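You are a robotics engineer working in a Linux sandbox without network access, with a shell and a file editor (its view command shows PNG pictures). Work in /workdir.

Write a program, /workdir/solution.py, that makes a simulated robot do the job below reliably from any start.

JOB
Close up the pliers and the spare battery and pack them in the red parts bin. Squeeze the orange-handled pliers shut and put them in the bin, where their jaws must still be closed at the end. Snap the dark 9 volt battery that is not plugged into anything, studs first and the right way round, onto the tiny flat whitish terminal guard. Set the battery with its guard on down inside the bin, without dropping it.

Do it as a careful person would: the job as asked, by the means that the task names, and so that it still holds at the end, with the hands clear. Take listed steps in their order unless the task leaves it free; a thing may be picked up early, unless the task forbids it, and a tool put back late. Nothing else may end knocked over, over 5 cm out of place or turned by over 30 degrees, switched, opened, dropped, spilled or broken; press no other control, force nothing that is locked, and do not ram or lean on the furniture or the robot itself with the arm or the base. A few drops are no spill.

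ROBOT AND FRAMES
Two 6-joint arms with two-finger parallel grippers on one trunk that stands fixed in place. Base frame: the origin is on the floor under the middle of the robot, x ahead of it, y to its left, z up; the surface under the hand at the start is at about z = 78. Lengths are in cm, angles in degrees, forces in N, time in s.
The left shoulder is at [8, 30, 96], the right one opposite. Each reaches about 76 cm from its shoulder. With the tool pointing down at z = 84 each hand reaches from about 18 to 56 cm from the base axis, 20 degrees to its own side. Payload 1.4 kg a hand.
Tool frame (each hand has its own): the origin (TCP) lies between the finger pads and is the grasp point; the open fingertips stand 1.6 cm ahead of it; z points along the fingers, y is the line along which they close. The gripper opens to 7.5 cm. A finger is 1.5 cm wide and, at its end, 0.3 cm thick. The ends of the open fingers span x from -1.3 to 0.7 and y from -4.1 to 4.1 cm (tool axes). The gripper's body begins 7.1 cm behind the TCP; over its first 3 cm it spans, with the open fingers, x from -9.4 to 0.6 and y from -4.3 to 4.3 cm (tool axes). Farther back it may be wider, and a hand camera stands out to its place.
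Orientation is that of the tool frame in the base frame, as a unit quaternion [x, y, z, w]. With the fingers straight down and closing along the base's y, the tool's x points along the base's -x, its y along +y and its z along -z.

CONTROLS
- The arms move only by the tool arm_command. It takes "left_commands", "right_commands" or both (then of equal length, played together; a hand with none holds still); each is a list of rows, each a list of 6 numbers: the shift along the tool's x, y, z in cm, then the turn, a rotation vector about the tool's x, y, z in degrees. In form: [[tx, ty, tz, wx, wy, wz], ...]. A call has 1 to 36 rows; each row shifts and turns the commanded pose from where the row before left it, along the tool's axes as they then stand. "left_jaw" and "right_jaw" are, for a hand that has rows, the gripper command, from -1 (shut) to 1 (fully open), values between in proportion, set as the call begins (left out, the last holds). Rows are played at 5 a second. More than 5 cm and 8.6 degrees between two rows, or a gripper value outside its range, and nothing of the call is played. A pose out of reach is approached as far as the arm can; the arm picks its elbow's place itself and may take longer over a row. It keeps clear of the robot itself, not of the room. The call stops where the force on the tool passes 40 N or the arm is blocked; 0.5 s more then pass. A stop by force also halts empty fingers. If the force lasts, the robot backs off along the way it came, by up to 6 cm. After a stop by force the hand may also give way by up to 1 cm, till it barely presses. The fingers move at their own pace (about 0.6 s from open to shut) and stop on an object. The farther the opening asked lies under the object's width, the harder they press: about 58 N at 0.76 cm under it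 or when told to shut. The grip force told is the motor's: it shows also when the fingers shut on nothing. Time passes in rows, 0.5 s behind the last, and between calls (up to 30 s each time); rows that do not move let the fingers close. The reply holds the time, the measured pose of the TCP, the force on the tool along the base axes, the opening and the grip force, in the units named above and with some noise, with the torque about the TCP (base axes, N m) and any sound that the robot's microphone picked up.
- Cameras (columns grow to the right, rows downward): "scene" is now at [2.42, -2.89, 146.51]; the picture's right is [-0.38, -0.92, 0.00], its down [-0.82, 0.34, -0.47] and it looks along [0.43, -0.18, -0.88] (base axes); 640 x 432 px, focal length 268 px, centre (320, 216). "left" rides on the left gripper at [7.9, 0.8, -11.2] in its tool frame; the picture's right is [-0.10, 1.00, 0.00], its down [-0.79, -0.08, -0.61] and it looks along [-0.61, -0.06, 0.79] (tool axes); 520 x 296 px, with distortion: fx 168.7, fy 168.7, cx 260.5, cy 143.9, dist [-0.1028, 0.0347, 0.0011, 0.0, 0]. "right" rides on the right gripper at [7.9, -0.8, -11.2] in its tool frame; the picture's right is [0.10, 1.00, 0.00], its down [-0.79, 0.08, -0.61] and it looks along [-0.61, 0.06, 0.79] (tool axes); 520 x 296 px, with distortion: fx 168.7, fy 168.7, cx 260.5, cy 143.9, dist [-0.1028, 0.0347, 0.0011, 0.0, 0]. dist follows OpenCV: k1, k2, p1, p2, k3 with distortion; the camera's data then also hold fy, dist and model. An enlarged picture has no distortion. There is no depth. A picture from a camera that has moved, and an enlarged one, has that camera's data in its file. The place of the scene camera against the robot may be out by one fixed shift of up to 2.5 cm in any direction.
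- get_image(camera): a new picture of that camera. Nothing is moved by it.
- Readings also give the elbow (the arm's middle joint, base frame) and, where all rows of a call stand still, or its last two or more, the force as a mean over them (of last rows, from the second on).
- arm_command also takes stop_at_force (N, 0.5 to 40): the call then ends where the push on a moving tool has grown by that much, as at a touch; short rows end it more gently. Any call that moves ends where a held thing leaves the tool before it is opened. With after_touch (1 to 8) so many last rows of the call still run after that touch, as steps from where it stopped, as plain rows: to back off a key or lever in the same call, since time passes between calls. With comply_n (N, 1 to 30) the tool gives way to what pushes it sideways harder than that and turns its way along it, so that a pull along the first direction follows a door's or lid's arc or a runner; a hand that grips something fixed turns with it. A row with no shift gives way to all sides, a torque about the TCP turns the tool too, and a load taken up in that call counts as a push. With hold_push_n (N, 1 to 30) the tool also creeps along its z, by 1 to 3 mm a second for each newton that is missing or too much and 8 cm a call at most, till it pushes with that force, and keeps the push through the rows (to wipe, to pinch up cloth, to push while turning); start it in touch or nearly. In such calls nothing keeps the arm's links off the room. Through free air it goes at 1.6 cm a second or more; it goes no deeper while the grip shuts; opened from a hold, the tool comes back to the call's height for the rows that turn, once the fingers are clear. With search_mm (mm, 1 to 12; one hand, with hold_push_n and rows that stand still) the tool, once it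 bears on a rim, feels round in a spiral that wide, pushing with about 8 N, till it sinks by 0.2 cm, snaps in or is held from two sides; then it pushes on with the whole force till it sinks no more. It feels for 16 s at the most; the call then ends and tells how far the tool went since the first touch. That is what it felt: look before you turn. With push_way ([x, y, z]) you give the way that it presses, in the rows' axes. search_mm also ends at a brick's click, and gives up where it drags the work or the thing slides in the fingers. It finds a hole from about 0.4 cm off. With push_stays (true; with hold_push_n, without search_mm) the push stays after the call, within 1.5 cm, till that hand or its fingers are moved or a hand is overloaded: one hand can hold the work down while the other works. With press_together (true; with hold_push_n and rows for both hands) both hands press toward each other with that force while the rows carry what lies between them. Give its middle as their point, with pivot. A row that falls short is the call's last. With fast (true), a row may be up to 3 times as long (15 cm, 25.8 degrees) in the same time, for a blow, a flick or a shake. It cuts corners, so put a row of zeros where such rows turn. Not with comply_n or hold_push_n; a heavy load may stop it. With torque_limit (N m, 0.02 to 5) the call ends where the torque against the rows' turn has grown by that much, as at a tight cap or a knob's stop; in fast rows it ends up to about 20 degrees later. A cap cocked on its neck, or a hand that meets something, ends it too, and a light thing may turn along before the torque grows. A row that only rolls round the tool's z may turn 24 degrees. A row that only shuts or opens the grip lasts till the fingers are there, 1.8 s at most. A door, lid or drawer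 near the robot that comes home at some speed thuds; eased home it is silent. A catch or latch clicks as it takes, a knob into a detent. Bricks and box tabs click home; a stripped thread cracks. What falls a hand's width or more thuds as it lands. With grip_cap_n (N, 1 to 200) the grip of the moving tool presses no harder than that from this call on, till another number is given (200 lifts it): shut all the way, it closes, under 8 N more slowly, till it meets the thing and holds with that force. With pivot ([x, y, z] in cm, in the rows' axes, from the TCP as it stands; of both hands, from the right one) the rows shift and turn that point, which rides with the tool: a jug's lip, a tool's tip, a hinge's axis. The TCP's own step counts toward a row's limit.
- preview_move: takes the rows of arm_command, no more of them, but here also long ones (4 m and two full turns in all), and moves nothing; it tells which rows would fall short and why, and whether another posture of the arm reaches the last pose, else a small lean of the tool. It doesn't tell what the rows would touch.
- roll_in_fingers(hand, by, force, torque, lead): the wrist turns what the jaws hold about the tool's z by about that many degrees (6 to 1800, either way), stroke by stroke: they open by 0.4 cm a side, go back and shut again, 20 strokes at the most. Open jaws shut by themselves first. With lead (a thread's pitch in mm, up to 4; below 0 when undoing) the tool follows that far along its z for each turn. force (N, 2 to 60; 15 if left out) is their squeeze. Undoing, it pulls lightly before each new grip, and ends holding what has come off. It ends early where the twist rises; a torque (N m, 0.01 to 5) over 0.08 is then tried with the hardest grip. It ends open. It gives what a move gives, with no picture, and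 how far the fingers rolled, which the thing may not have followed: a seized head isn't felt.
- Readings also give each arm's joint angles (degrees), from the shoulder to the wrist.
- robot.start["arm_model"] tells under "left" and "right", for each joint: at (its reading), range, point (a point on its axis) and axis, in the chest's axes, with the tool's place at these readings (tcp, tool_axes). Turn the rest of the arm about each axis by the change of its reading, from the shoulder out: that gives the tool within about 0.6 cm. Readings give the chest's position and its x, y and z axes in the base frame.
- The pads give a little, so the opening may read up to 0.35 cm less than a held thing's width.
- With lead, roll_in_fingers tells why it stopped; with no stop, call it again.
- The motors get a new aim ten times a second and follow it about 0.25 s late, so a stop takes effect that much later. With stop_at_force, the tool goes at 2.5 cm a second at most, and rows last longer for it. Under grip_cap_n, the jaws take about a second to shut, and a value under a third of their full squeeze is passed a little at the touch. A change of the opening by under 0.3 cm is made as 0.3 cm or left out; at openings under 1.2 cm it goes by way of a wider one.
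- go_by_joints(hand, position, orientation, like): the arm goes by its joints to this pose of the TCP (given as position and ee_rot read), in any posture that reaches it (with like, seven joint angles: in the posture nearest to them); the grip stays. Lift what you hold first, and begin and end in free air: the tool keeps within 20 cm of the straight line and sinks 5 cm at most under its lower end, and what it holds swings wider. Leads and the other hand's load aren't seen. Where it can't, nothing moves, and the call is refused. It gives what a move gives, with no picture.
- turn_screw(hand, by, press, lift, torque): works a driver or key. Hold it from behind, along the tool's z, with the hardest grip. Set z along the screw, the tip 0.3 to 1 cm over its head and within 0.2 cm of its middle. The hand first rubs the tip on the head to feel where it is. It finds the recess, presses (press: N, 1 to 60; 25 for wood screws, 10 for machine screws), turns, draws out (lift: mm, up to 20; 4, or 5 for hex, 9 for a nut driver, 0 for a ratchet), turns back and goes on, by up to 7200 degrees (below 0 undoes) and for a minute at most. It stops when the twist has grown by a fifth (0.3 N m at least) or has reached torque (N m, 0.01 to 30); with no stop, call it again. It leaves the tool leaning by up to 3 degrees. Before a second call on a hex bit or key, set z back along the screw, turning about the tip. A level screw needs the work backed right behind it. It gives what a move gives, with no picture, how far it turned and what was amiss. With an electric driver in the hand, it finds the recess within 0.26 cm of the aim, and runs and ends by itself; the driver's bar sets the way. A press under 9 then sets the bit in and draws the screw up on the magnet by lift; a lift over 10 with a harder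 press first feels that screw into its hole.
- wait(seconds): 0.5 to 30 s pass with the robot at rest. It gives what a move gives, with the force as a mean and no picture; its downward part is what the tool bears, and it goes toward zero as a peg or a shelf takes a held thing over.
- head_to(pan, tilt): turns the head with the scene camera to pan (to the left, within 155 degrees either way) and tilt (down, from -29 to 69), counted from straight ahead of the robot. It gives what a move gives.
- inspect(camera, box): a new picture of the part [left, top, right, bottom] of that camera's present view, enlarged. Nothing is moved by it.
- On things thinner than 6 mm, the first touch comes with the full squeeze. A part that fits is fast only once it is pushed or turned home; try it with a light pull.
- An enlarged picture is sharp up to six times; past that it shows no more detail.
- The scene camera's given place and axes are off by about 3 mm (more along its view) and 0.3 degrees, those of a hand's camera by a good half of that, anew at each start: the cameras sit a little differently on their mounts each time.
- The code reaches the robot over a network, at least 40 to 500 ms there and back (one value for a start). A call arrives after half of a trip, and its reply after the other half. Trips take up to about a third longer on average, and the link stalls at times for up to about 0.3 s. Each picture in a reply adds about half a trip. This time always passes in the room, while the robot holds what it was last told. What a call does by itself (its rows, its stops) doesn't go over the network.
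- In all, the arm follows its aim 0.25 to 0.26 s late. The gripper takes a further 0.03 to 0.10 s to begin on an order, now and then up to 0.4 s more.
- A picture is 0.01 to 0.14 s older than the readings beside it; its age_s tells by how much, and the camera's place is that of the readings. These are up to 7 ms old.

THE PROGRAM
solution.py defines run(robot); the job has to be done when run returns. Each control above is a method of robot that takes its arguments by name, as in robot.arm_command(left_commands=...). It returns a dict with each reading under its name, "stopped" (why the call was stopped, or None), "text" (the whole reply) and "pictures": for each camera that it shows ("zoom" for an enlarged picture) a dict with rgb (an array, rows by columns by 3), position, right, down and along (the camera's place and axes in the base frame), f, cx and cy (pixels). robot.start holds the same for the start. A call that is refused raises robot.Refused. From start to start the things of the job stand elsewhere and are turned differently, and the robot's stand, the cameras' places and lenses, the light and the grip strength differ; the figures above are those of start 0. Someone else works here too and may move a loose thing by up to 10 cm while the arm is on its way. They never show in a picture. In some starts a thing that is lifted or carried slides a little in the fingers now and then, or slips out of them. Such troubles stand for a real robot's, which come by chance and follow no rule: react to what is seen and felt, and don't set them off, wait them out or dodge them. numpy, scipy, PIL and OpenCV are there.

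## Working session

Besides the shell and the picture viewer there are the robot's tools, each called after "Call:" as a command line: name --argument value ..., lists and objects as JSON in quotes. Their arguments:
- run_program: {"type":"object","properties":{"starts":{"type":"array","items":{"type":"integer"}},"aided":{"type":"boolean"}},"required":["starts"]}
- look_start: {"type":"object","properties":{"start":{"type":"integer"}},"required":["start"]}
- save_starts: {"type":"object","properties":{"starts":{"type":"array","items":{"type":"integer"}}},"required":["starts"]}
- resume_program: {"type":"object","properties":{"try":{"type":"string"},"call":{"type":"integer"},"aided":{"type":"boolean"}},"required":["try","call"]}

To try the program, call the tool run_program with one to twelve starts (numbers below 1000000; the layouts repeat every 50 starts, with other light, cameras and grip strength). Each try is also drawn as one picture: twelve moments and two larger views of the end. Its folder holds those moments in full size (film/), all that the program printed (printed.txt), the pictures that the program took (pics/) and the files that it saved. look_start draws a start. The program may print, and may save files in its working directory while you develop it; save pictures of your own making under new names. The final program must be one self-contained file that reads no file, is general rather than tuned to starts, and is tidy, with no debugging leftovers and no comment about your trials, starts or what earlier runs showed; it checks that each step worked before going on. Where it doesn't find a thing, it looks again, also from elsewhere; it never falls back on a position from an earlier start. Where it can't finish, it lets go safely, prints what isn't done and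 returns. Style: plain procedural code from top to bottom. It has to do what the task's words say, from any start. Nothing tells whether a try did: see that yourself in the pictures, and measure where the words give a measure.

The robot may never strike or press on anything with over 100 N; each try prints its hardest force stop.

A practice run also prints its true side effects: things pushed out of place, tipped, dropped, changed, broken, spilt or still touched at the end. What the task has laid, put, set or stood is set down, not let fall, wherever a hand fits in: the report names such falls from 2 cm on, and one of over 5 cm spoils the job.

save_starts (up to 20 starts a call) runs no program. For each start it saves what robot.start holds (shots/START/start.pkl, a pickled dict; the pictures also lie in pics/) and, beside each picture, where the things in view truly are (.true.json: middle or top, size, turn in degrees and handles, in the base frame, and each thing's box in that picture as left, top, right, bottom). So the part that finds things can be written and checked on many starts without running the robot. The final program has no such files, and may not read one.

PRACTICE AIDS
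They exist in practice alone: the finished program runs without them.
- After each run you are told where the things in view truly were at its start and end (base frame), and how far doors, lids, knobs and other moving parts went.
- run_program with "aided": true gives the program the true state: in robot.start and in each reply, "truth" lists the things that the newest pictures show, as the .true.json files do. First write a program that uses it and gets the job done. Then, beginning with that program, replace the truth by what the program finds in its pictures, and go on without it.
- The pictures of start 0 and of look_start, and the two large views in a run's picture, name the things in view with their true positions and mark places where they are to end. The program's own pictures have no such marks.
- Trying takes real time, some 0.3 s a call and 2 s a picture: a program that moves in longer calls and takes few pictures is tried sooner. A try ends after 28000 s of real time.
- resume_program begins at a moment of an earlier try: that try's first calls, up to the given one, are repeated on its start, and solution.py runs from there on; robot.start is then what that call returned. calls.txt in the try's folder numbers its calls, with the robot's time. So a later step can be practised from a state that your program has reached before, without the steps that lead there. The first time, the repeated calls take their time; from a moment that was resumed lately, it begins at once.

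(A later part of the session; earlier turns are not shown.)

Call:
run_program --starts '[0]' --aided true

```text
start 0: the program ran to its end; ended at 4 s after 9 calls; force stops 0; side effects: none; picture: runs/004_start0/film.png
truly, at the start (base frame, cm): pliers handle middle [27.3, -20.6, 78.9], turned to 30.0 degrees (shut 0.0, open 30.0); orange combination pliers middle [32.5, -18.9, 78.9], turned -66.0 degrees; battery terminal guard middle [35.0, 15.4, 78.3], turned 137.0 degrees; spare 9 volt battery middle [48.0, 20.0, 80.3], turned -90.0 degrees; short red wire middle [54.5, -26.6, 78.2], turned -116.0 degrees; cream surface socket middle [64.9, 30.8, 80.0], turned -84.0 degrees; red parts bin middle [50.0, -7.0, 84.2], turned 0.0 degrees; light blue cable middle [67.6, -35.9, 78.8]; white cable middle [70.4, -40.0, 79.2]; clear-handled screwdriver middle [68.4, -5.5, 78.8], turned 17.0 degrees; white switch third rocker middle [65.0, 4.2, 80.4], turned to 7.0 degrees (shut -7.0, open 7.0); tall blue housing middle [56.5, 63.5, 81.2], turned -104.0 degrees; white switch second rocker middle [66.9, 4.1, 80.4], turned to 7.0 degrees (shut -7.0, open 7.0); white triple switch middle [66.9, 4.1, 79.2], turned -93.0 degrees; dark blue cable middle [75.2, -41.0, 78.3]; white switch first rocker middle [68.9, 4.0, 80.4], turned to -7.0 degrees (shut -7.0, open 7.0)
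truly, at the end (base frame, cm): pliers handle middle [27.3, -20.6, 78.9], turned to 30.0 degrees (shut 0.0, open 30.0); orange combination pliers middle [32.5, -18.9, 78.9], turned -66.0 degrees; battery terminal guard middle [35.0, 15.4, 78.3], turned 137.0 degrees; spare 9 volt battery middle [48.0, 20.0, 80.3], turned -90.0 degrees; short red wire middle [54.5, -26.6, 78.2], turned -116.0 degrees; red parts bin middle [50.0, -7.0, 84.2], turned 0.0 degrees; cream surface socket middle [64.9, 30.8, 80.0], turned -84.0 degrees; light blue cable middle [67.6, -35.9, 78.8]; white cable middle [70.4, -40.0, 79.2]; clear-handled screwdriver middle [68.4, -5.5, 78.8], turned 17.0 degrees; white switch third rocker middle [65.0, 4.2, 80.4], turned to 7.0 degrees (shut -7.0, open 7.0); dark blue cable middle [75.2, -41.0, 78.3]; tall blue housing middle [56.5, 63.5, 81.2], turned -104.0 degrees; white switch second rocker middle [66.9, 4.1, 80.4], turned to 7.0 degrees (shut -7.0, open 7.0); white triple switch middle [66.9, 4.1, 79.2], turned -93.0 degrees; white switch first rocker middle [68.9, 4.0, 80.4], turned to -7.0 degrees (shut -7.0, open 7.0)
truly, parts that move: pliers handle turns from 0 (shut) to 30 (open) degrees: 30 at the start, 30 to 30 on the way, 30 at the end; white switch third rocker turns from -7 (shut) to 7 (open) degrees: 7 at the start, 7 to 7 on the way, 7 at the end; white switch second rocker turns from -7 (shut) to 7 (open) degrees: 7 at the start, 7 to 7 on the way, 7 at the end; white switch first rocker turns from -7 (shut) to 7 (open) degrees: -7 at the start, -7 to -7 on the way, -7 at the end
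9], 'moves': 'turns', 'axis': [0.0, 0.0, 1.0], 'pivot': [33.0, -23.3, 78.9], 'now': 30.0, 'shut_open': [0.0, 30.0]}, {'name': 'orange combination pliers', 'centre': [32.5, -18.9, 78.9], 'size': [20.3, 5.8, 1.8], 'yaw': -66.0, 'tilt': 0, 'foot_top_z': [78.0, 79.8]}, {'name': 'battery terminal guard', 'centre': [35.0, 15.4, 78.3], 'size': [3.0, 2.0, 0.6], 'yaw': 137.0, 'tilt': 0, 'foot_top_z': [78.0, 78.6]}, {'name': 'spare 9 volt battery', 'centre': [48.0, 20.0, 80.3], 'size': [2.6, 1.7, 4.6], 'yaw': -90.0, 'tilt': 0, 'foot_top_z': [78.0, 82.7]}, {'name': 'short red wire', 'centre': [54.5, -26.6, 78.2], 'size': [5.2, 0.7, 0.4], 'yaw': -116.0, 'tilt': 0, 'foot_top_z': [78.0, 78.3]}, {'name': 'red parts bin', 'centre': [50.0, -7.0, 84.2], 'size': [15.0, 23.5, 12.5], 'yaw': 0.0, 'tilt': 0, 'foot_top_z': [78.0, 90.5], 'handles': [[50.0, -18.4, 84.5]]}, {'name': 'cream surface socket', 'centre': [64.9, 30.8, 80.0], 'size': [5.8, 7.7, 4.0], 'yaw': -84.0, 'tilt': 0, 'foot_top_z': [78.0, 81.9]}, {'name': 'light blue cable', 'centre': [67.6, -35.9, 78.8], 'corners': [[82.5, -34.4, 78.8], [82.5, -34.4, 78.8], [57.6, -39.1, 78.2], [57.1, -44.7, 78.2]], 'top_z': 80.3}, {'name': 'white cable', 'centre': [70.4, -40.0, 79.2], 'corners': [[76.8, -44.2, 81.4], [77.0, -31.9, 79.5], [65.6, -33.6, 78.1], [59.0, -47.2, 78.1]], 'top_z': 81.6}, {'name': 'clear-handled screwdriver', 'centre': [68.4, -5.5, 78.8], 'size': [16.5, 1.9, 1.7], 'yaw': 17.0, 'tilt': 0, 'foot_top_z': [78.0, 79.7]}, {'name': 'white switch third rocker', 'centre': [65.0, 4.2, 80.4], 'moves': 'turns', 'axis': [1.0, -0.06, 0.0], 'pivot': [65.0, 4.2, 80.4], 'now': 7.0, 'shut_open': [-7.0, 7.0]}, {'name': 'dark blue cable', 'centre': [75.2, -41.0, 78.3], 'corners': [[86.3, -39.4, 78.2], [82.7, -36.4, 78.3], [67.3, -45.8, 78.2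], [67.1, -50.0, 78.2]], 'top_z': 78.5}, {'name': 'tall blue housing', 'centre': [56.5, 63.5, 81.2], 'size': [11.4, 7.9, 6.5], 'yaw': -104.0, 'tilt': 0, 'foot_top_z': [78.0, 84.5]}, {'name': 'white switch second rocker', 'centre': [66.9, 4.1, 80.4], 'moves': 'turns', 'axis': [1.0, -0.06, 0.0], 'pivot': [66.9, 4.1, 80.4], 'now': 7.0, 'shut_open': [-7.0, 7.0]}, {'name': 'white triple switch', 'centre': [66.9, 4.1, 79.2], 'size': [5.8, 10.0, 2.5], 'yaw': -93.0, 'tilt': 0, 'foot_top_z': [78.0, 80.5]}, {'name': 'white switch first rocker', 'centre': [68.9, 4.0, 80.4], 'moves': 'turns', 'axis': [1.0, -0.06, 0.0], 'pivot': [68.9, 4.0, 80.4], 'now': -7.0, 'shut_open': [-7.0, 7.0]}], 'pictures': {}}
```

```bash
cd /workdir; ls -R runs/004_start0; cut -c1-700 runs/004_start0/printed.txt | grep -v truth | head -150; cat runs/004_start0/calls.txt
```

```text
runs/004_start0:
calls.txt
film
film.png
pics
printed.txt
solution.py

runs/004_start0/film:
00_0s.png
01_0s.png
02_0s.png
03_0s.png
04_0s.png
05_0s.png
06_4s.png
07_4s.png
08_4s.png
09_4s.png
10_4s.png
11_4s.png

runs/004_start0/pics:
000_left.json
000_left.png
000_right.json
000_right.png
000_scene.json
000_scene.png
001_zoom.json
001_zoom.png
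002_zoom.json
002_zoom.png
003_zoom.json
003_zoom.png
004_zoom.json
004_zoom.png
005_zoom.json
005_zoom.png
006_zoom.json
006_zoom.png
008_left.json
008_left.png
['Refused', 'start']
<class 'list'> ['pliers handle', 'orange combination pliers', 'battery terminal guard', 'spare 9 volt battery', 'short red wire', 'cream surface socket', 'red parts bin', 'light blue cable', 'white cable', 'clear-handled screwdriver', 'white switch third rocker', 'tall blue housing', 'white switch second rocker', 'white triple switch', 'dark blue cable', 'white switch first rocker']
10.80 times; it has an f, cx and cy of its own
{'position': array([  2.42,  -2.89, 146.51]), 'right': array([-0.3805, -0.9248,  0.    ]), 'down': array([-0.8171,  0.3362, -0.4683]), 'along': array([ 0.4331, -0.1782, -0.8835]), 'f': 2889.7, 'cx': 1821.2, 'cy': 162.0, 'age_s': 0.05, 'rgb': (432, 640, 3)}
10.80 times; it has an f, cx and cy of its own
{'position': array([  2.42,  -2.89, 146.51]), 'right': array([-0.3805, -0.9248,  0.    ]), 'down': array([-0.8171,  0.3362, -0.4683]), 'along': array([ 0.4331, -0.1782, -0.8835]), 'f': 2889.7, 'cx': 1518.8, 'cy': -248.4, 'age_s': 0.025, 'rgb': (432, 640, 3)}
3.60 times; it has an f, cx and cy of its own
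{'position': array([  2.42,  -2.89, 146.51]), 'right': array([-0.3805, -0.9248,  0.    ]), 'down': array([-0.8171,  0.3362, -0.4683]), 'along': array([ 0.4331, -0.1782, -0.8835]), 'f': 963.2, 'cx': 280.4, 'cy': 194.4, 'age_s': 0.024, 'rgb': (432, 640, 3)}
2.70 times; it has an f, cx and cy of its own
{'position': array([  2.42,  -2.89, 146.51]), 'right': array([-0.3805, -0.9248,  0.    ]), 'down': array([-0.8171,  0.3362, -0.4683]), 'along': array([ 0.4331, -0.1782, -0.8835]), 'f': 722.4, 'cx': 457.7, 'cy': 321.3, 'age_s': 0.032, 'rgb': (432, 640, 3)}
{'position': array([31.82, 30.68, 99.79]), 'right': array([0.1088, 0.994 , 0.0137]), 'down': array([ 0.783 , -0.0941,  0.6149]), 'along': array([ 0.6125, -0.0562, -0.7885]), 'f': 740.4, 'cx': 867.5, 'cy': 524.4, 'age_s': 0.024, 'rgb': (295, 520, 3)}
{'position': array([31.82, 30.68, 99.79]), 'right': array([0.1088, 0.994 , 0.0137]), 'down': array([ 0.783 , -0.0941,  0.6149]), 'along': array([ 0.6125, -0.0562, -0.7885]), 'f': 157.6, 'cx': 260.2, 'cy': 143.6, 'age_s': 0.043, 'rgb': (295, 520, 3)}
clock: 3.5
left_position: [39.48, 29.96, 92.08]
left_ee_rot: [0.005, 1.0, 0.006, -0.005]
left_contact_force: [0.6, -0.6, -2.2]
left_mean force: [0.23, -0.33, -1.79]
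left_moment: [-0.01, -0.04, 0.05]
left_finger_gap: 0.0
left_gripper_force: 39.0
left_joint angles: [0.4, 25.1, 0.0, 87.4, 68.1, 90.7, -0.2]
left_elbow: [19.2, 29.9, 119.9]
right_position: [39.36, -30.07, 88.4]
right_ee_rot: [-0.004, 1.0, -0.002, -0.008]
right_contact_force: [0.4, -0.4, -0.1]
right_mean force: [0.03, 0.08, 0.23]
right_moment: [-0.02, 0.0, 0.0]
right_finger_gap: 7.5
right_gripper_force: 0.1
right_joint angles: [0.0, 26.9, 0.0, 93.4, 60.6, 90.2, -0.4]
right_elbow: [19.89, -30.01, 119.5]
left joints allow a turn about the tool's z of: [120.0, -120.0]
chest position: [0.0, -0.01, 95.98]
chest axes: [[1.0, 0.0, 0.0], [0.0, 1.0, 0.0], [0.0, 0.0, 1.0]]
head pan, tilt: [-22.4, 62.1]
taken
1 0.1 s inspect
2 0.5 s inspect
3 0.8 s inspect
4 1.1 s inspect
5 1.5 s inspect
6 1.8 s inspect
7 3.5 s arm_command
8 3.7 s get_image
9 4.0 s preview_move
```

View /workdir/runs/004_start0/film.png

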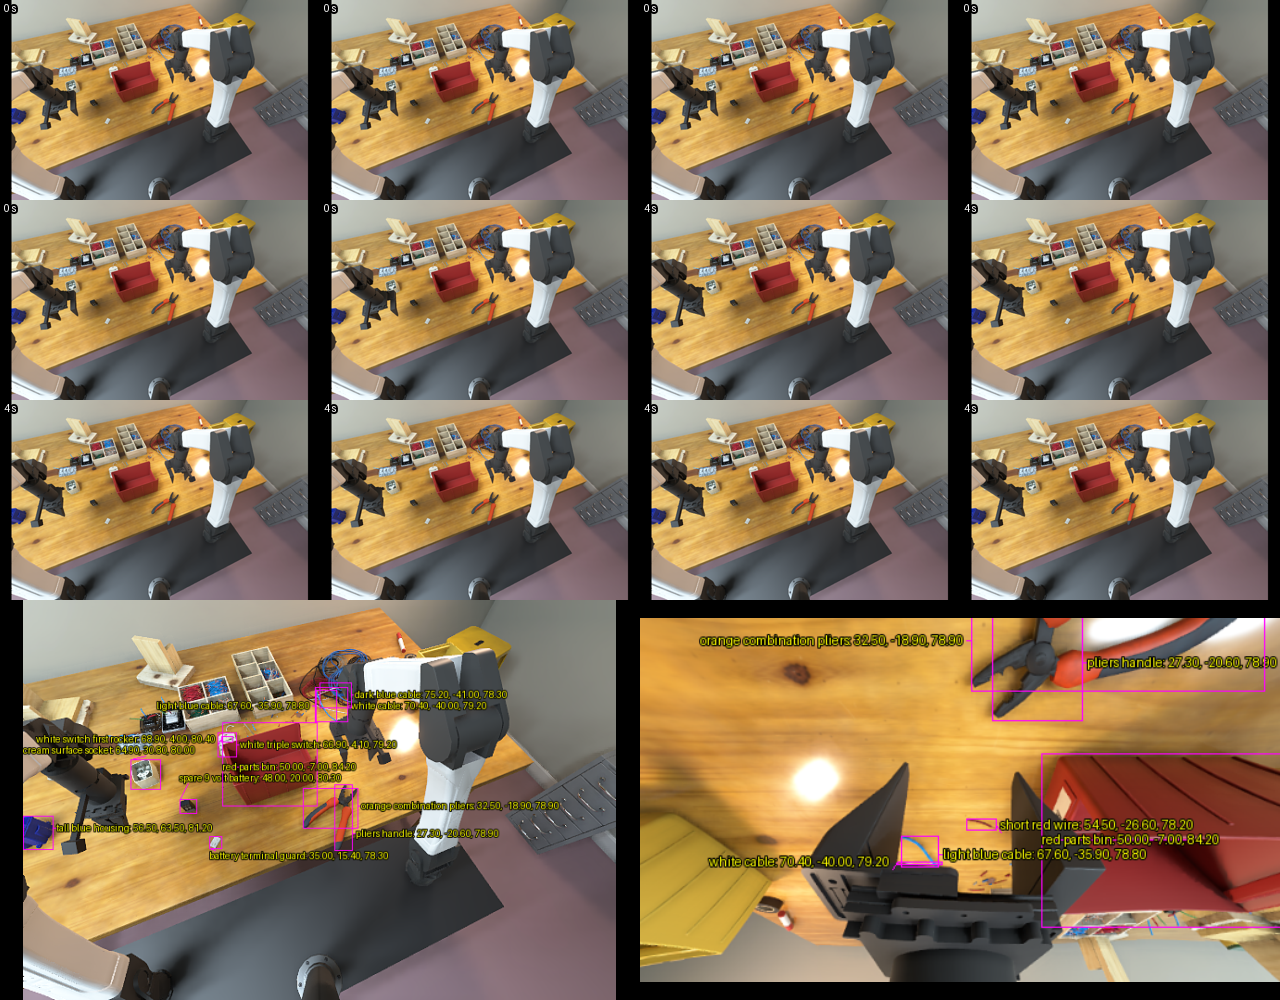

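```bash
cd /workdir; cat > mont.py <<'E'
import sys
from PIL import Image, ImageDraw
def mont(files,out,cols=3,w=None):
    ims=[Image.open(f).convert('RGB') for f in files]
    if w: ims=[i.resize((w,int(i.height*w/i.width)),Image.LANCZOS) for i in ims]
    W=max(i.width for i in ims);H=max(i.height for i in ims)
    rows=(len(ims)+cols-1)//cols
    M=Image.new('RGB',(W*cols,H*rows))
    d=ImageDraw.Draw(M)
    for k,i in enumerate(ims):
        M.paste(i,(W*(k%cols),H*(k//cols)))
        p=files[k].split('/')
        d.text((W*(k%cols)+3,H*(k//cols)+3),(p[1] if len(p)>2 else '')+' '+p[-1],fill=(0,255,0))
    M.save(out)
if __name__=='__main__':
    mont(sys.argv[4:],sys.argv[1],int(sys.argv[2]),int(sys.argv[3]) or None)
E
python3 mont.py v/a.png 3 0 runs/004_start0/pics/00[1-6]_zoom.png runs/004_start0/pics/008_left.png; tail -5 runs/004_start0/printed.txt | cut -c1-900
```

```text
head pan, tilt: [-22.4, 62.1]
dict_keys(['stopped', 'text', 'clock', 'left_position', 'left_ee_rot', 'left_contact_force', 'left_mean force', 'left_moment', 'left_finger_gap', 'left_gripper_force', 'left_joint angles', 'left_elbow', 'right_position', 'right_ee_rot', 'right_contact_force', 'right_mean force', 'right_moment', 'right_finger_gap', 'right_gripper_force', 'right_joint angles', 'right_elbow', "left joints allow a turn about the tool's z of", 'chest position', 'chest axes', 'head pan, tilt', 'truth', 'pictures']) dict_keys([])
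taken
dict_keys(['stopped', 'text', 'taken', 'truth', 'pictures']) dict_keys(['left'])
{'stopped': None, 'text': 'left hand would fall short: row 1, 2 (row 1: joint 4 at its end (1 is at the shoulder); short by 0.2 cm and 74.0 degrees; no clear posture reaches the last pose from here; it does with the tool turned by [0.0, 11.0, -10.0] degrees about the base axes)', 'left hand would fall short': 'row 1, 2 (row 1: joint 4 at its end (1 is at the shoulder); short by 0.2 cm and 74.0 degrees; no clear posture reaches the last pose from here; it does with the tool turned by [0.0, 11.0, -10.0] degrees about the base axes)', 'truth': [{'name': 'pliers handle', 'centre': [27.3, -20.6, 78.9], 'moves': 'turns', 'axis': [0.0, 0.0, 1.0], 'pivot': [33.0, -23.3, 78.9], 'now': 30.0, 'shut_open': [0.0, 30.0]}, {'name': 'orange combination pliers', 'centre': [32.5, -18.9, 78.9], 'size': [20.3, 5.8, 1.8], 'yaw': -66.0, 'tilt': 0, 'foot_top_z': [78.0, 79.8]}, {'name': 'battery terminal guard'
```

View /workdir/v/a.png

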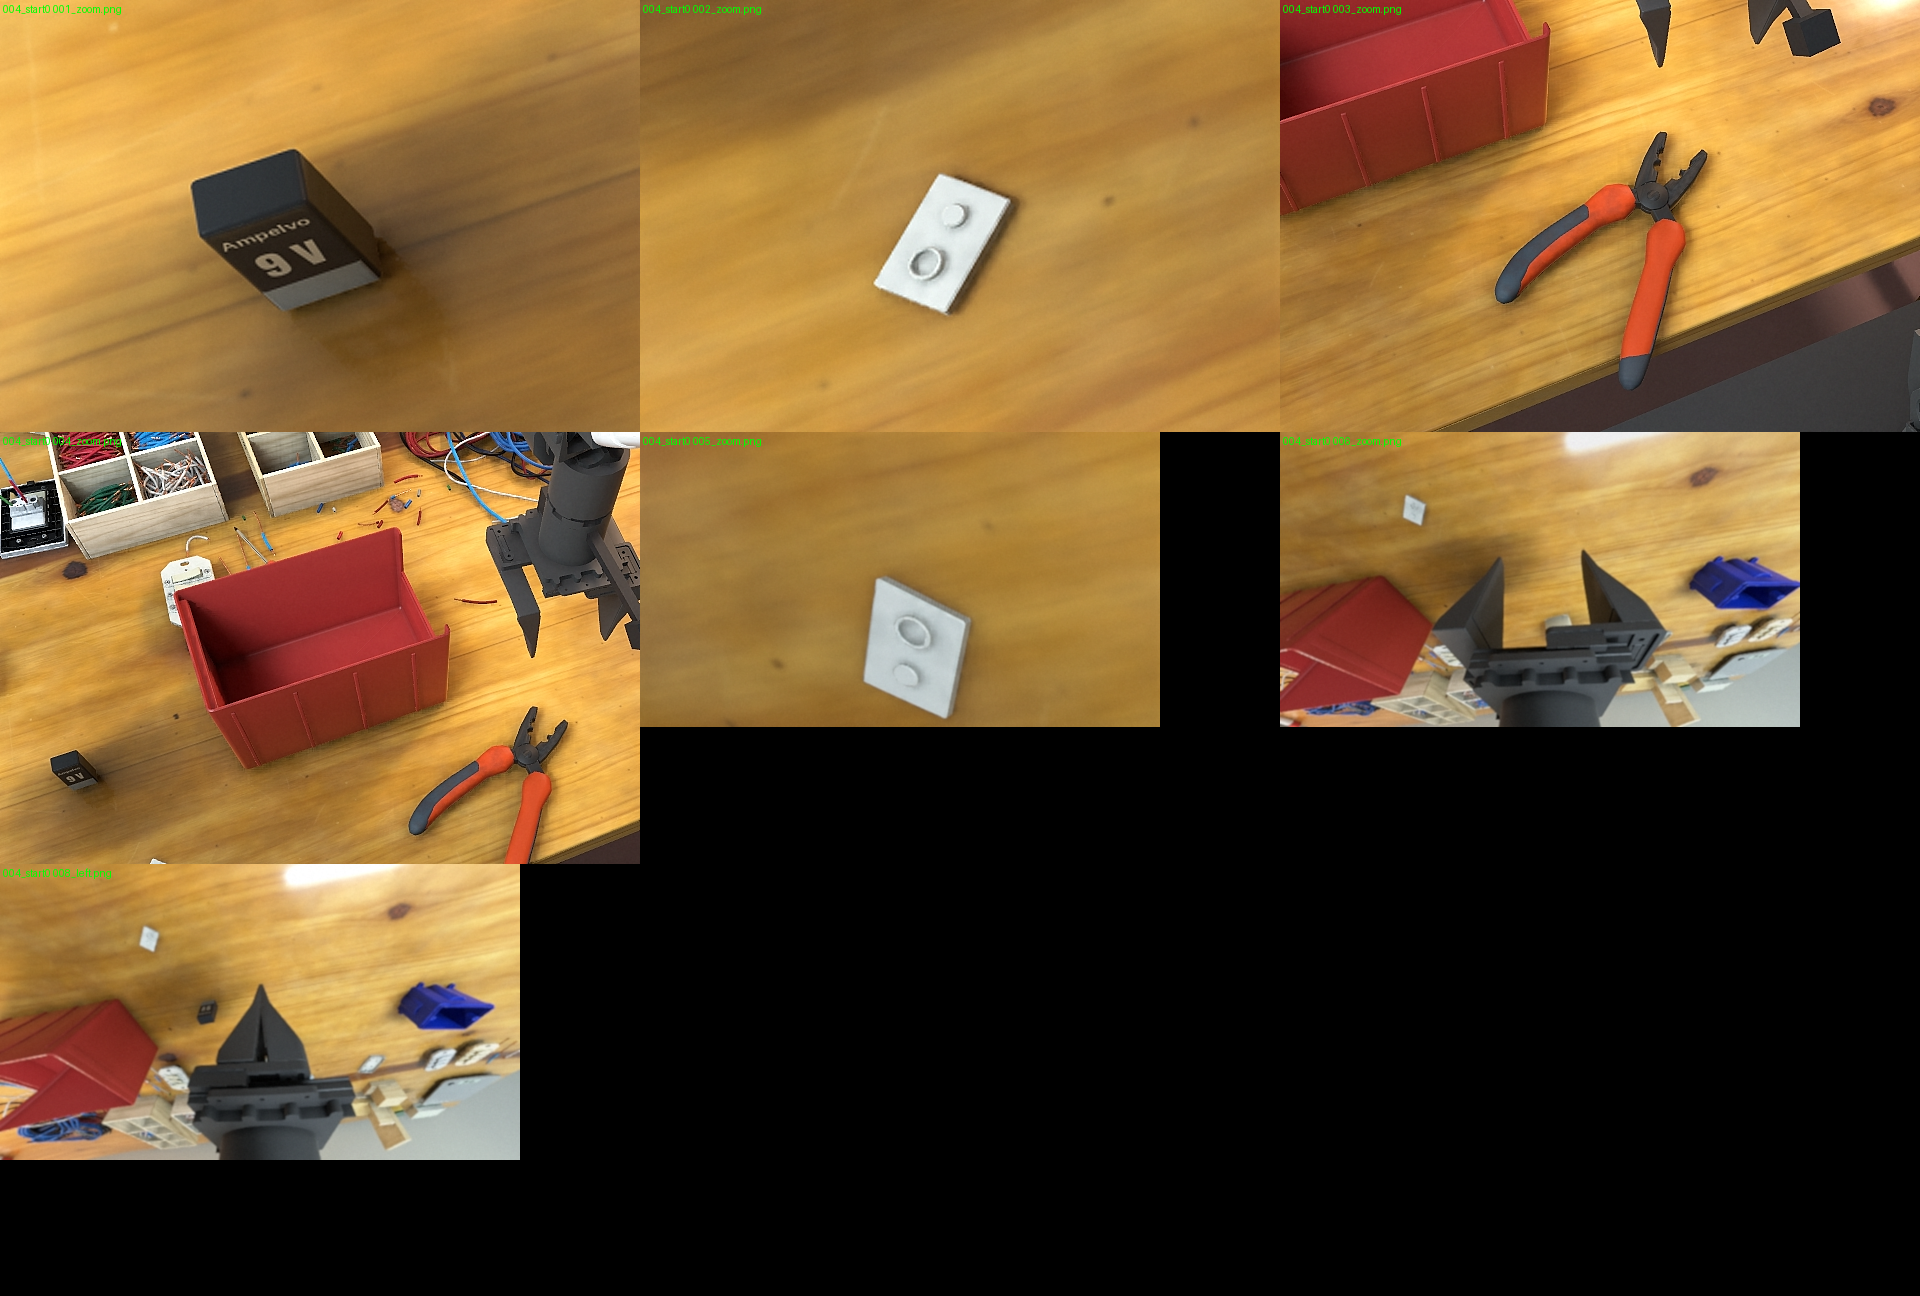

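```bash
cd /workdir; cat > lib0.py <<'E'
import numpy as np, json, pickle, cv2
from scipy.spatial.transform import Rotation as Rot
np.set_printoptions(precision=2,suppress=True,linewidth=160)
S={}
def proj(c,p):
    d=np.array(p)-c['position']
    z=d@c['along']
    return np.array([c['cx']+c['f']*(d@c['right'])/z,c['cy']+c['f']*(d@c['down'])/z])
def note(r):
    S.update({k:v for k,v in r.items() if k not in('truth','pictures')})
    for t in r.get('truth',[]): S.setdefault('T',{})[t['name']]=t
    return r
def pose(h): return np.array(S[h+'_position'],float),Rot.from_quat(S[h+'_ee_rot']).as_matrix()
def down(yaw,pitch=0,roll=0):
    return Rot.from_euler('z',yaw,degrees=True).as_matrix()@np.diag([-1.,1,-1])@Rot.from_euler('yx',[pitch,roll],degrees=True).as_matrix()
def rows_to(p0,R0,p1,R1,step=3,ang=7,nmin=1):
    rv=Rot.from_matrix(R0.T@R1).as_rotvec(degrees=True)
    n=int(max(nmin,np.ceil(np.linalg.norm(p1-p0)/step),np.ceil(np.linalg.norm(rv)/ang)))
    rows=[];R=R0
    dR=Rot.from_rotvec(rv/n,degrees=True).as_matrix()
    for i in range(n):
        rows.append([float(v) for v in list(R.T@(p1-p0)/n)+list(rv/n)]);R=R@dR
    return rows
def move(robot,h,p,R,step=3,tries=1,jaw=None,verbose=True,**kw):
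    p=np.array(p,float)
    for k in range(tries):
        p0,R0=pose(h)
        rows=rows_to(p0,R0,p,R,step)
        for i in range(0,len(rows),36):
            a={h+'_commands':rows[i:i+36]}
            if jaw is not None:a[h+'_jaw']=jaw
            r=note(robot.arm_command(**a,**kw))
        p0,R0=pose(h)
        if verbose: print(h,'to',p,'err',p0-p,Rot.from_matrix(R0@R.T).as_rotvec(degrees=True),'F',S[h+'_contact_force'],r['stopped'],'t',S['clock'])
    return r
def zoom(robot,cam,c,p,h):
    u,v=proj(c,p)
    H,W=c['rgb'].shape[:2]
    w=h*W/H
    u=np.clip(u,w,W-w);v=np.clip(v,h,H-h)
    return note(robot.inspect(camera=cam,box=[int(u-w),int(v-h),int(u+w),int(v+h)]))['pictures']['zoom']
def img(robot,cam): return note(robot.get_image(camera=cam))['pictures'][cam]
BAT='spare 9 volt battery';GUARD='battery terminal guard';PL='orange combination pliers';BIN='red parts bin';PH='pliers handle'
E
cat > e1.py <<'E'
def run(robot):
    note(robot.start)
    T=S['T']
    b=np.array(T[BAT]['centre']);g=np.array(T[GUARD]['centre']);pv=np.array(T[PH]['pivot'])
    note(robot.head_to(pan=0,tilt=60))
    sc=img(robot,'scene')
    move(robot,'left',[40,30,95],down(0),tries=3)
    for i in range(3):
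        note(robot.arm_command(left_commands=[[0]*6]));print(pose('left')[0])
    for ax in range(3):
      for sg in (1,-1):
        for i in range(6):
            row=[0]*6;row[ax]=0.15*sg
            note(robot.arm_command(left_commands=[row]));print(row,pose('left')[0],Rot.from_matrix(pose('left')[1]@down(0).T).as_rotvec(degrees=True),S['left_contact_force'])
    move(robot,'left',[g[0],g[1],92],down(0),tries=2)
    c=img(robot,'left');zoom(robot,'left',c,g,40)
    move(robot,'left',[g[0],g[1],83],down(0),tries=2)
    c=img(robot,'left');zoom(robot,'left',c,g,35)
    sc=img(robot,'scene');zoom(robot,'scene',sc,g+[0,0,5],60)
    move(robot,'left',[g[0],g[1],90],down(0),tries=1)
    move(robot,'left',[b[0],b[1],90],down(90),tries=2)
    c=img(robot,'left');zoom(robot,'left',c,b,40)
    sc=img(robot,'scene');zoom(robot,'scene',sc,b+[0,0,10],60)
    move(robot,'left',[b[0],b[1],90],down(0),tries=2)
    move(robot,'left',[b[0],b[1],82],down(0),tries=2)
    c=img(robot,'left');zoom(robot,'left',c,b,40)
    sc=img(robot,'scene');zoom(robot,'scene',sc,b+[0,0,5],60)
    move(robot,'right',[pv[0]-2,pv[1]+3,92],down(-60),tries=2)
    c=img(robot,'right');zoom(robot,'right',c,pv,100)
E
cat lib0.py e1.py > solution.py
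```

```text
(no output)
```

Call:
run_program --starts '[1]' --aided true

```text
start 1: the program ran to its end; ended at 58 s after 73 calls; force stops 0; side effects: none; picture: runs/005_start1/film.png
truly, at the start (base frame, cm): pliers handle middle [31.3, -12.6, 78.9], turned to 30.0 degrees (shut 0.0, open 30.0); orange combination pliers middle [36.5, -14.1, 78.9], turned -100.0 degrees; battery terminal guard middle [41.7, 16.2, 78.3], turned 106.0 degrees; spare 9 volt battery middle [53.0, 20.0, 80.3], turned -90.0 degrees; short red wire middle [59.5, -26.6, 78.2], turned -116.0 degrees; red parts bin middle [52.6, -3.9, 84.2], turned 180.0 degrees; cream surface socket middle [69.9, 30.8, 80.0], turned -84.0 degrees; light blue cable middle [72.6, -35.9, 78.8]; white cable middle [75.4, -40.0, 79.2]; clear-handled screwdriver middle [73.4, -5.5, 78.8], turned 17.0 degrees; tall blue housing middle [61.5, 63.5, 81.2], turned -104.0 degrees; white switch second rocker middle [71.9, 4.1, 80.4], turned to 7.0 degrees (shut -7.0, open 7.0); white triple switch middle [71.9, 4.1, 79.2], turned -93.0 degrees; dark blue cable middle [80.2, -41.0, 78.3]; white switch first rocker middle [73.9, 4.0, 80.4], turned to -7.0 degrees (shut -7.0, open 7.0)
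truly, at the end (base frame, cm): pliers handle middle [31.3, -12.6, 78.9], turned to 30.0 degrees (shut 0.0, open 30.0); orange combination pliers middle [36.5, -14.1, 78.9], turned -100.0 degrees; reject bin top [52.6, -3.9, 78.4], turned 180.0 degrees; battery terminal guard middle [41.7, 16.2, 78.3], turned 106.0 degrees; spare 9 volt battery middle [53.0, 20.0, 80.3], turned -90.0 degrees; cream surface socket middle [69.9, 30.8, 80.0], turned -84.0 degrees; white switch third rocker middle [70.0, 4.2, 80.4], turned to 7.0 degrees (shut -7.0, open 7.0); red parts bin middle [52.6, -3.9, 84.2], turned 180.0 degrees; white switch second rocker middle [71.9, 4.1, 80.4], turned to 7.0 degrees (shut -7.0, open 7.0); white triple switch middle [71.9, 4.1, 79.2], turned -93.0 degrees; white switch first rocker middle [73.9, 4.0, 80.4], turned to -7.0 degrees (shut -7.0, open 7.0); clear-handled screwdriver middle [73.4, -5.5, 78.8], turned 17.0 degrees; single-stripped blue lead middle [76.2, -3.0, 78.2], turned 179.0 degrees; white triple socket middle [86.3, 34.8, 80.0], turned -97.0 degrees; half-stripped blue wire middle [79.6, -6.1, 78.2], turned -176.0 degrees; short white wire middle [88.7, 3.6, 83.2], turned 30.0 degrees
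truly, parts that move: pliers handle turns from 0 (shut) to 30 (open) degrees: 30 at the start, 30 to 30 on the way, 30 at the end; white switch second rocker turns from -7 (shut) to 7 (open) degrees: 7 at the start, 7 to 7 on the way, 7 at the end; white switch first rocker turns from -7 (shut) to 7 (open) degrees: -7 at the start, -7 to -7 on the way, -7 at the end; white switch third rocker turns from -7 (shut) to 7 (open) degrees: 7 at the start, 7 to 7 on the way, 7 at the end
.7, -0.3, -1.7]
[0, -0.15, 0, 0, 0, 0] [40.01 30.46 95.69] [ 0.   -1.72  0.46] [-1.9, 0.0, 0.1]
[0, -0.15, 0, 0, 0, 0] [39.98 30.36 95.67] [-0.11 -1.6   0.46] [-3.0, 0.2, -1.4]
[0, -0.15, 0, 0, 0, 0] [39.99 30.26 95.69] [-0.11 -1.6   0.46] [-2.3, 1.6, -0.8]
[0, 0, 0.15, 0, 0, 0] [40.03 30.25 95.67] [-0.11 -1.72  0.46] [-0.8, 0.4, 0.8]
[0, 0, 0.15, 0, 0, 0] [40.07 30.25 95.65] [-0.11 -1.83  0.46] [0.5, 0.8, 1.0]
[0, 0, 0.15, 0, 0, 0] [40.05 30.22 95.44] [-0.11 -1.72  0.46] [0.6, 0.8, 2.5]
[0, 0, 0.15, 0, 0, 0] [40.1  30.22 95.39] [-0.11 -1.95  0.46] [3.7, 1.0, 2.1]
[0, 0, 0.15, 0, 0, 0] [40.04 30.23 95.19] [-0.11 -1.83  0.46] [0.1, 0.6, 2.1]
[0, 0, 0.15, 0, 0, 0] [40.09 30.22 95.15] [-0.11 -1.83  0.34] [0.1, 0.6, 1.1]
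[0, 0, -0.15, 0, 0, 0] [40.05 30.22 95.15] [-0.11 -1.83  0.34] [-0.3, 0.9, 0.2]
[0, 0, -0.15, 0, 0, 0] [40.05 30.21 95.15] [-0.11 -1.83  0.34] [-1.2, 0.2, 0.7]
[0, 0, -0.15, 0, 0, 0] [39.92 30.19 95.21] [-0.11 -1.49  0.34] [-5.9, 0.8, -2.3]
[0, 0, -0.15, 0, 0, 0] [39.95 30.19 95.28] [-0.11 -1.49  0.34] [-0.2, 0.6, -0.4]
[0, 0, -0.15, 0, 0, 0] [39.95 30.19 95.45] [-0.11 -1.49  0.34] [-5.4, 0.4, -1.8]
[0, 0, -0.15, 0, 0, 0] [39.92 30.19 95.49] [-0.11 -1.38  0.34] [-3.3, 1.2, -1.8]
left to [41.7 16.2 92. ] err [-0.09 -0.04  0.29] [-0.46 -0.34 -0.23] F [-5.3, 1.9, -1.9] None t 38.0
left to [41.7 16.2 92. ] err [ 0.09 -0.13 -0.03] [-0.11  0.23  0.11] F [-9.6, 4.8, -1.8] None t 38.9
left to [41.7 16.2 83. ] err [ 0.12 -0.14  0.39] [-0.23  0.    0.23] F [0.4, -0.5, 2.3] None t 40.4
left to [41.7 16.2 83. ] err [ 0.01 -0.01  0.01] [0.23 0.   0.  ] F [-0.2, 0.2, 2.0] None t 41.3
left to [41.7 16.2 90. ] err [-0.21  0.12 -1.19] [0.57 1.26 0.  ] F [3.9, -1.0, -2.4] None t 43.2
left to [53. 20. 90.] err [ 0.14 -0.16  1.22] [-0.08 -1.38 -0.81] F [-11.1, 1.1, -0.9] None t 46.4
left to [53. 20. 90.] err [0.09 0.06 0.23] [-0.08 -0.41  0.32] F [-0.6, 0.3, 1.9] None t 47.2
left to [53. 20. 90.] err [ 1.21  0.14 -0.82] [-1.78 -2.61 52.71] F [8.3, -0.2, -0.8] None t 49.8
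left to [53. 20. 90.] err [ 1.18  0.11 -0.62] [-1.89 -2.96 49.42] F [-5.8, 1.3, -1.9] None t 50.7
left to [53. 20. 82.] err [-1.88  0.25  0.75] [ 0.11  2.98 -0.34] F [1.2, 0.1, 1.5] None t 52.9
left to [53. 20. 82.] err [-0.22 -0.05 -0.3 ] [-0.23  0.34 -0.11] F [-11.3, 2.2, -0.2] None t 53.7
right to [ 32.5 -15.1  92. ] err [ 0.27  0.   -0.19] [ 0.14 -0.21  0.41] F [3.9, 0.9, -0.5] None t 56.8
right to [ 32.5 -15.1  92. ] err [-0.17 -0.01 -0.08] [-0.23  0.53 -0.26] F [0.8, 0.6, -1.1] None t 57.6
```

```bash
cd /workdir; head -42 runs/005_start1/printed.txt; ls runs/005_start1/pics/*.png | tail -14; python3 mont.py v/a.png 3 0 $(ls runs/005_start1/pics/*.png | tail -16 | grep -v scene | head -13)
```

```text
left to [40. 30. 95.] err [-0.07 -0.06 -0.55] [ 0.23  0.92 -0.34] F [0.8, -0.5, -2.3] None t 2.5
left to [40. 30. 95.] err [0.06 0.08 0.  ] [-0.11  0.34  0.  ] F [3.8, -1.6, -0.8] None t 3.4
left to [40. 30. 95.] err [0.12 0.05 0.28] [-0.11 -0.8   0.23] F [5.0, -0.5, 0.9] None t 4.2
[40.12 30.05 95.28]
[40.11 30.05 95.28]
[40.11 30.05 95.28]
[0.15, 0, 0, 0, 0, 0] [39.92 30.02 95.25] [-0.11 -0.69  0.23] [7.2, -0.6, 1.4]
[0.15, 0, 0, 0, 0, 0] [39.79 30.03 95.27] [-0.11 -0.69  0.23] [4.6, -0.1, 1.4]
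[0.15, 0, 0, 0, 0, 0] [39.58 30.06 95.26] [-0.11 -0.57  0.23] [7.2, 1.4, 2.8]
[0.15, 0, 0, 0, 0, 0] [39.41 30.02 95.31] [-0.11 -0.57  0.23] [5.7, 0.5, 2.1]
[0.15, 0, 0, 0, 0, 0] [39.3  30.05 95.21] [-0.11 -0.57  0.23] [4.8, 0.0, 0.7]
[0.15, 0, 0, 0, 0, 0] [39.11 30.03 95.29] [-0.11 -0.57  0.23] [5.4, -0.1, 1.2]
[-0.15, 0, 0, 0, 0, 0] [39.1  30.03 95.28] [-0.11 -0.57  0.23] [2.9, -0.1, -1.0]
[-0.15, 0, 0, 0, 0, 0] [39.21 30.01 95.35] [-0.11 -0.8   0.34] [-0.4, 0.5, -0.2]
[-0.15, 0, 0, 0, 0, 0] [39.31 29.98 95.46] [-0.11 -1.03  0.23] [-3.6, 0.0, -0.7]
[-0.15, 0, 0, 0, 0, 0] [39.52 30.01 95.67] [-0.11 -1.6   0.34] [-5.0, -0.6, -1.3]
[-0.15, 0, 0, 0, 0, 0] [39.8  30.01 95.67] [-0.11 -1.72  0.34] [-4.9, 0.4, -1.7]
[-0.15, 0, 0, 0, 0, 0] [39.93 30.02 95.67] [-0.11 -1.72  0.34] [-4.0, 0.3, -1.4]
[0, 0.15, 0, 0, 0, 0] [39.94 30.07 95.67] [-0.11 -1.72  0.34] [-2.8, -0.7, -0.7]
[0, 0.15, 0, 0, 0, 0] [39.96 30.12 95.69] [-0.11 -1.72  0.34] [-3.6, -0.1, -1.2]
[0, 0.15, 0, 0, 0, 0] [39.98 30.29 95.67] [-0.11 -1.6   0.46] [-4.5, -0.9, -1.5]
[0, 0.15, 0, 0, 0, 0] [39.99 30.44 95.67] [ 0.   -1.72  0.57] [-4.0, -0.2, -1.0]
[0, 0.15, 0, 0, 0, 0] [39.99 30.61 95.68] [ 0.   -1.72  0.57] [-2.7, -1.7, -1.6]
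[0, 0.15, 0, 0, 0, 0] [40.   30.78 95.68] [ 0.   -1.72  0.57] [-3.5, -0.5, -0.4]
[0, -0.15, 0, 0, 0, 0] [40.   30.74 95.68] [ 0.   -1.72  0.46] [-3.3, -0.9, -1.5]
[0, -0.15, 0, 0, 0, 0] [39.99 30.66 95.68] [ 0.   -1.72  0.46] [-2.2, 0.6, -1.7]
[0, -0.15, 0, 0, 0, 0] [39.99 30.58 95.65] [ 0.   -1.72  0.34] [-2.7, -0.3, -1.7]
[0, -0.15, 0, 0, 0, 0] [40.01 30.46 95.69] [ 0.   -1.72  0.46] [-1.9, 0.0, 0.1]
[0, -0.15, 0, 0, 0, 0] [39.98 30.36 95.67] [-0.11 -1.6   0.46] [-3.0, 0.2, -1.4]
[0, -0.15, 0, 0, 0, 0] [39.99 30.26 95.69] [-0.11 -1.6   0.46] [-2.3, 1.6, -0.8]
[0, 0, 0.15, 0, 0, 0] [40.03 30.25 95.67] [-0.11 -1.72  0.46] [-0.8, 0.4, 0.8]
[0, 0, 0.15, 0, 0, 0] [40.07 30.25 95.65] [-0.11 -1.83  0.46] [0.5, 0.8, 1.0]
[0, 0, 0.15, 0, 0, 0] [40.05 30.22 95.44] [-0.11 -1.72  0.46] [0.6, 0.8, 2.5]
[0, 0, 0.15, 0, 0, 0] [40.1  30.22 95.39] [-0.11 -1.95  0.46] [3.7, 1.0, 2.1]
[0, 0, 0.15, 0, 0, 0] [40.04 30.23 95.19] [-0.11 -1.83  0.46] [0.1, 0.6, 2.1]
[0, 0, 0.15, 0, 0, 0] [40.09 30.22 95.15] [-0.11 -1.83  0.34] [0.1, 0.6, 1.1]
[0, 0, -0.15, 0, 0, 0] [40.05 30.22 95.15] [-0.11 -1.83  0.34] [-0.3, 0.9, 0.2]
[0, 0, -0.15, 0, 0, 0] [40.05 30.21 95.15] [-0.11 -1.83  0.34] [-1.2, 0.2, 0.7]
[0, 0, -0.15, 0, 0, 0] [39.92 30.19 95.21] [-0.11 -1.49  0.34] [-5.9, 0.8, -2.3]
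[0, 0, -0.15, 0, 0, 0] [39.95 30.19 95.28] [-0.11 -1.49  0.34] [-0.2, 0.6, -0.4]
[0, 0, -0.15, 0, 0, 0] [39.95 30.19 95.45] [-0.11 -1.49  0.34] [-5.4, 0.4, -1.8]
[0, 0, -0.15, 0, 0, 0] [39.92 30.19 95.49] [-0.11 -1.38  0.34] [-3.3, 1.2, -1.8]
runs/005_start1/pics/058_left.png
runs/005_start1/pics/059_zoom.png
runs/005_start1/pics/060_scene.png
runs/005_start1/pics/061_zoom.png
runs/005_start1/pics/066_left.png
runs/005_start1/pics/067_zoom.png
runs/005_start1/pics/068_scene.png
runs/005_start1/pics/069_zoom.png
runs/005_start1/pics/075_left.png
runs/005_start1/pics/076_zoom.png
runs/005_start1/pics/077_scene.png
runs/005_start1/pics/078_zoom.png
runs/005_start1/pics/081_right.png
runs/005_start1/pics/082_zoom.png
```

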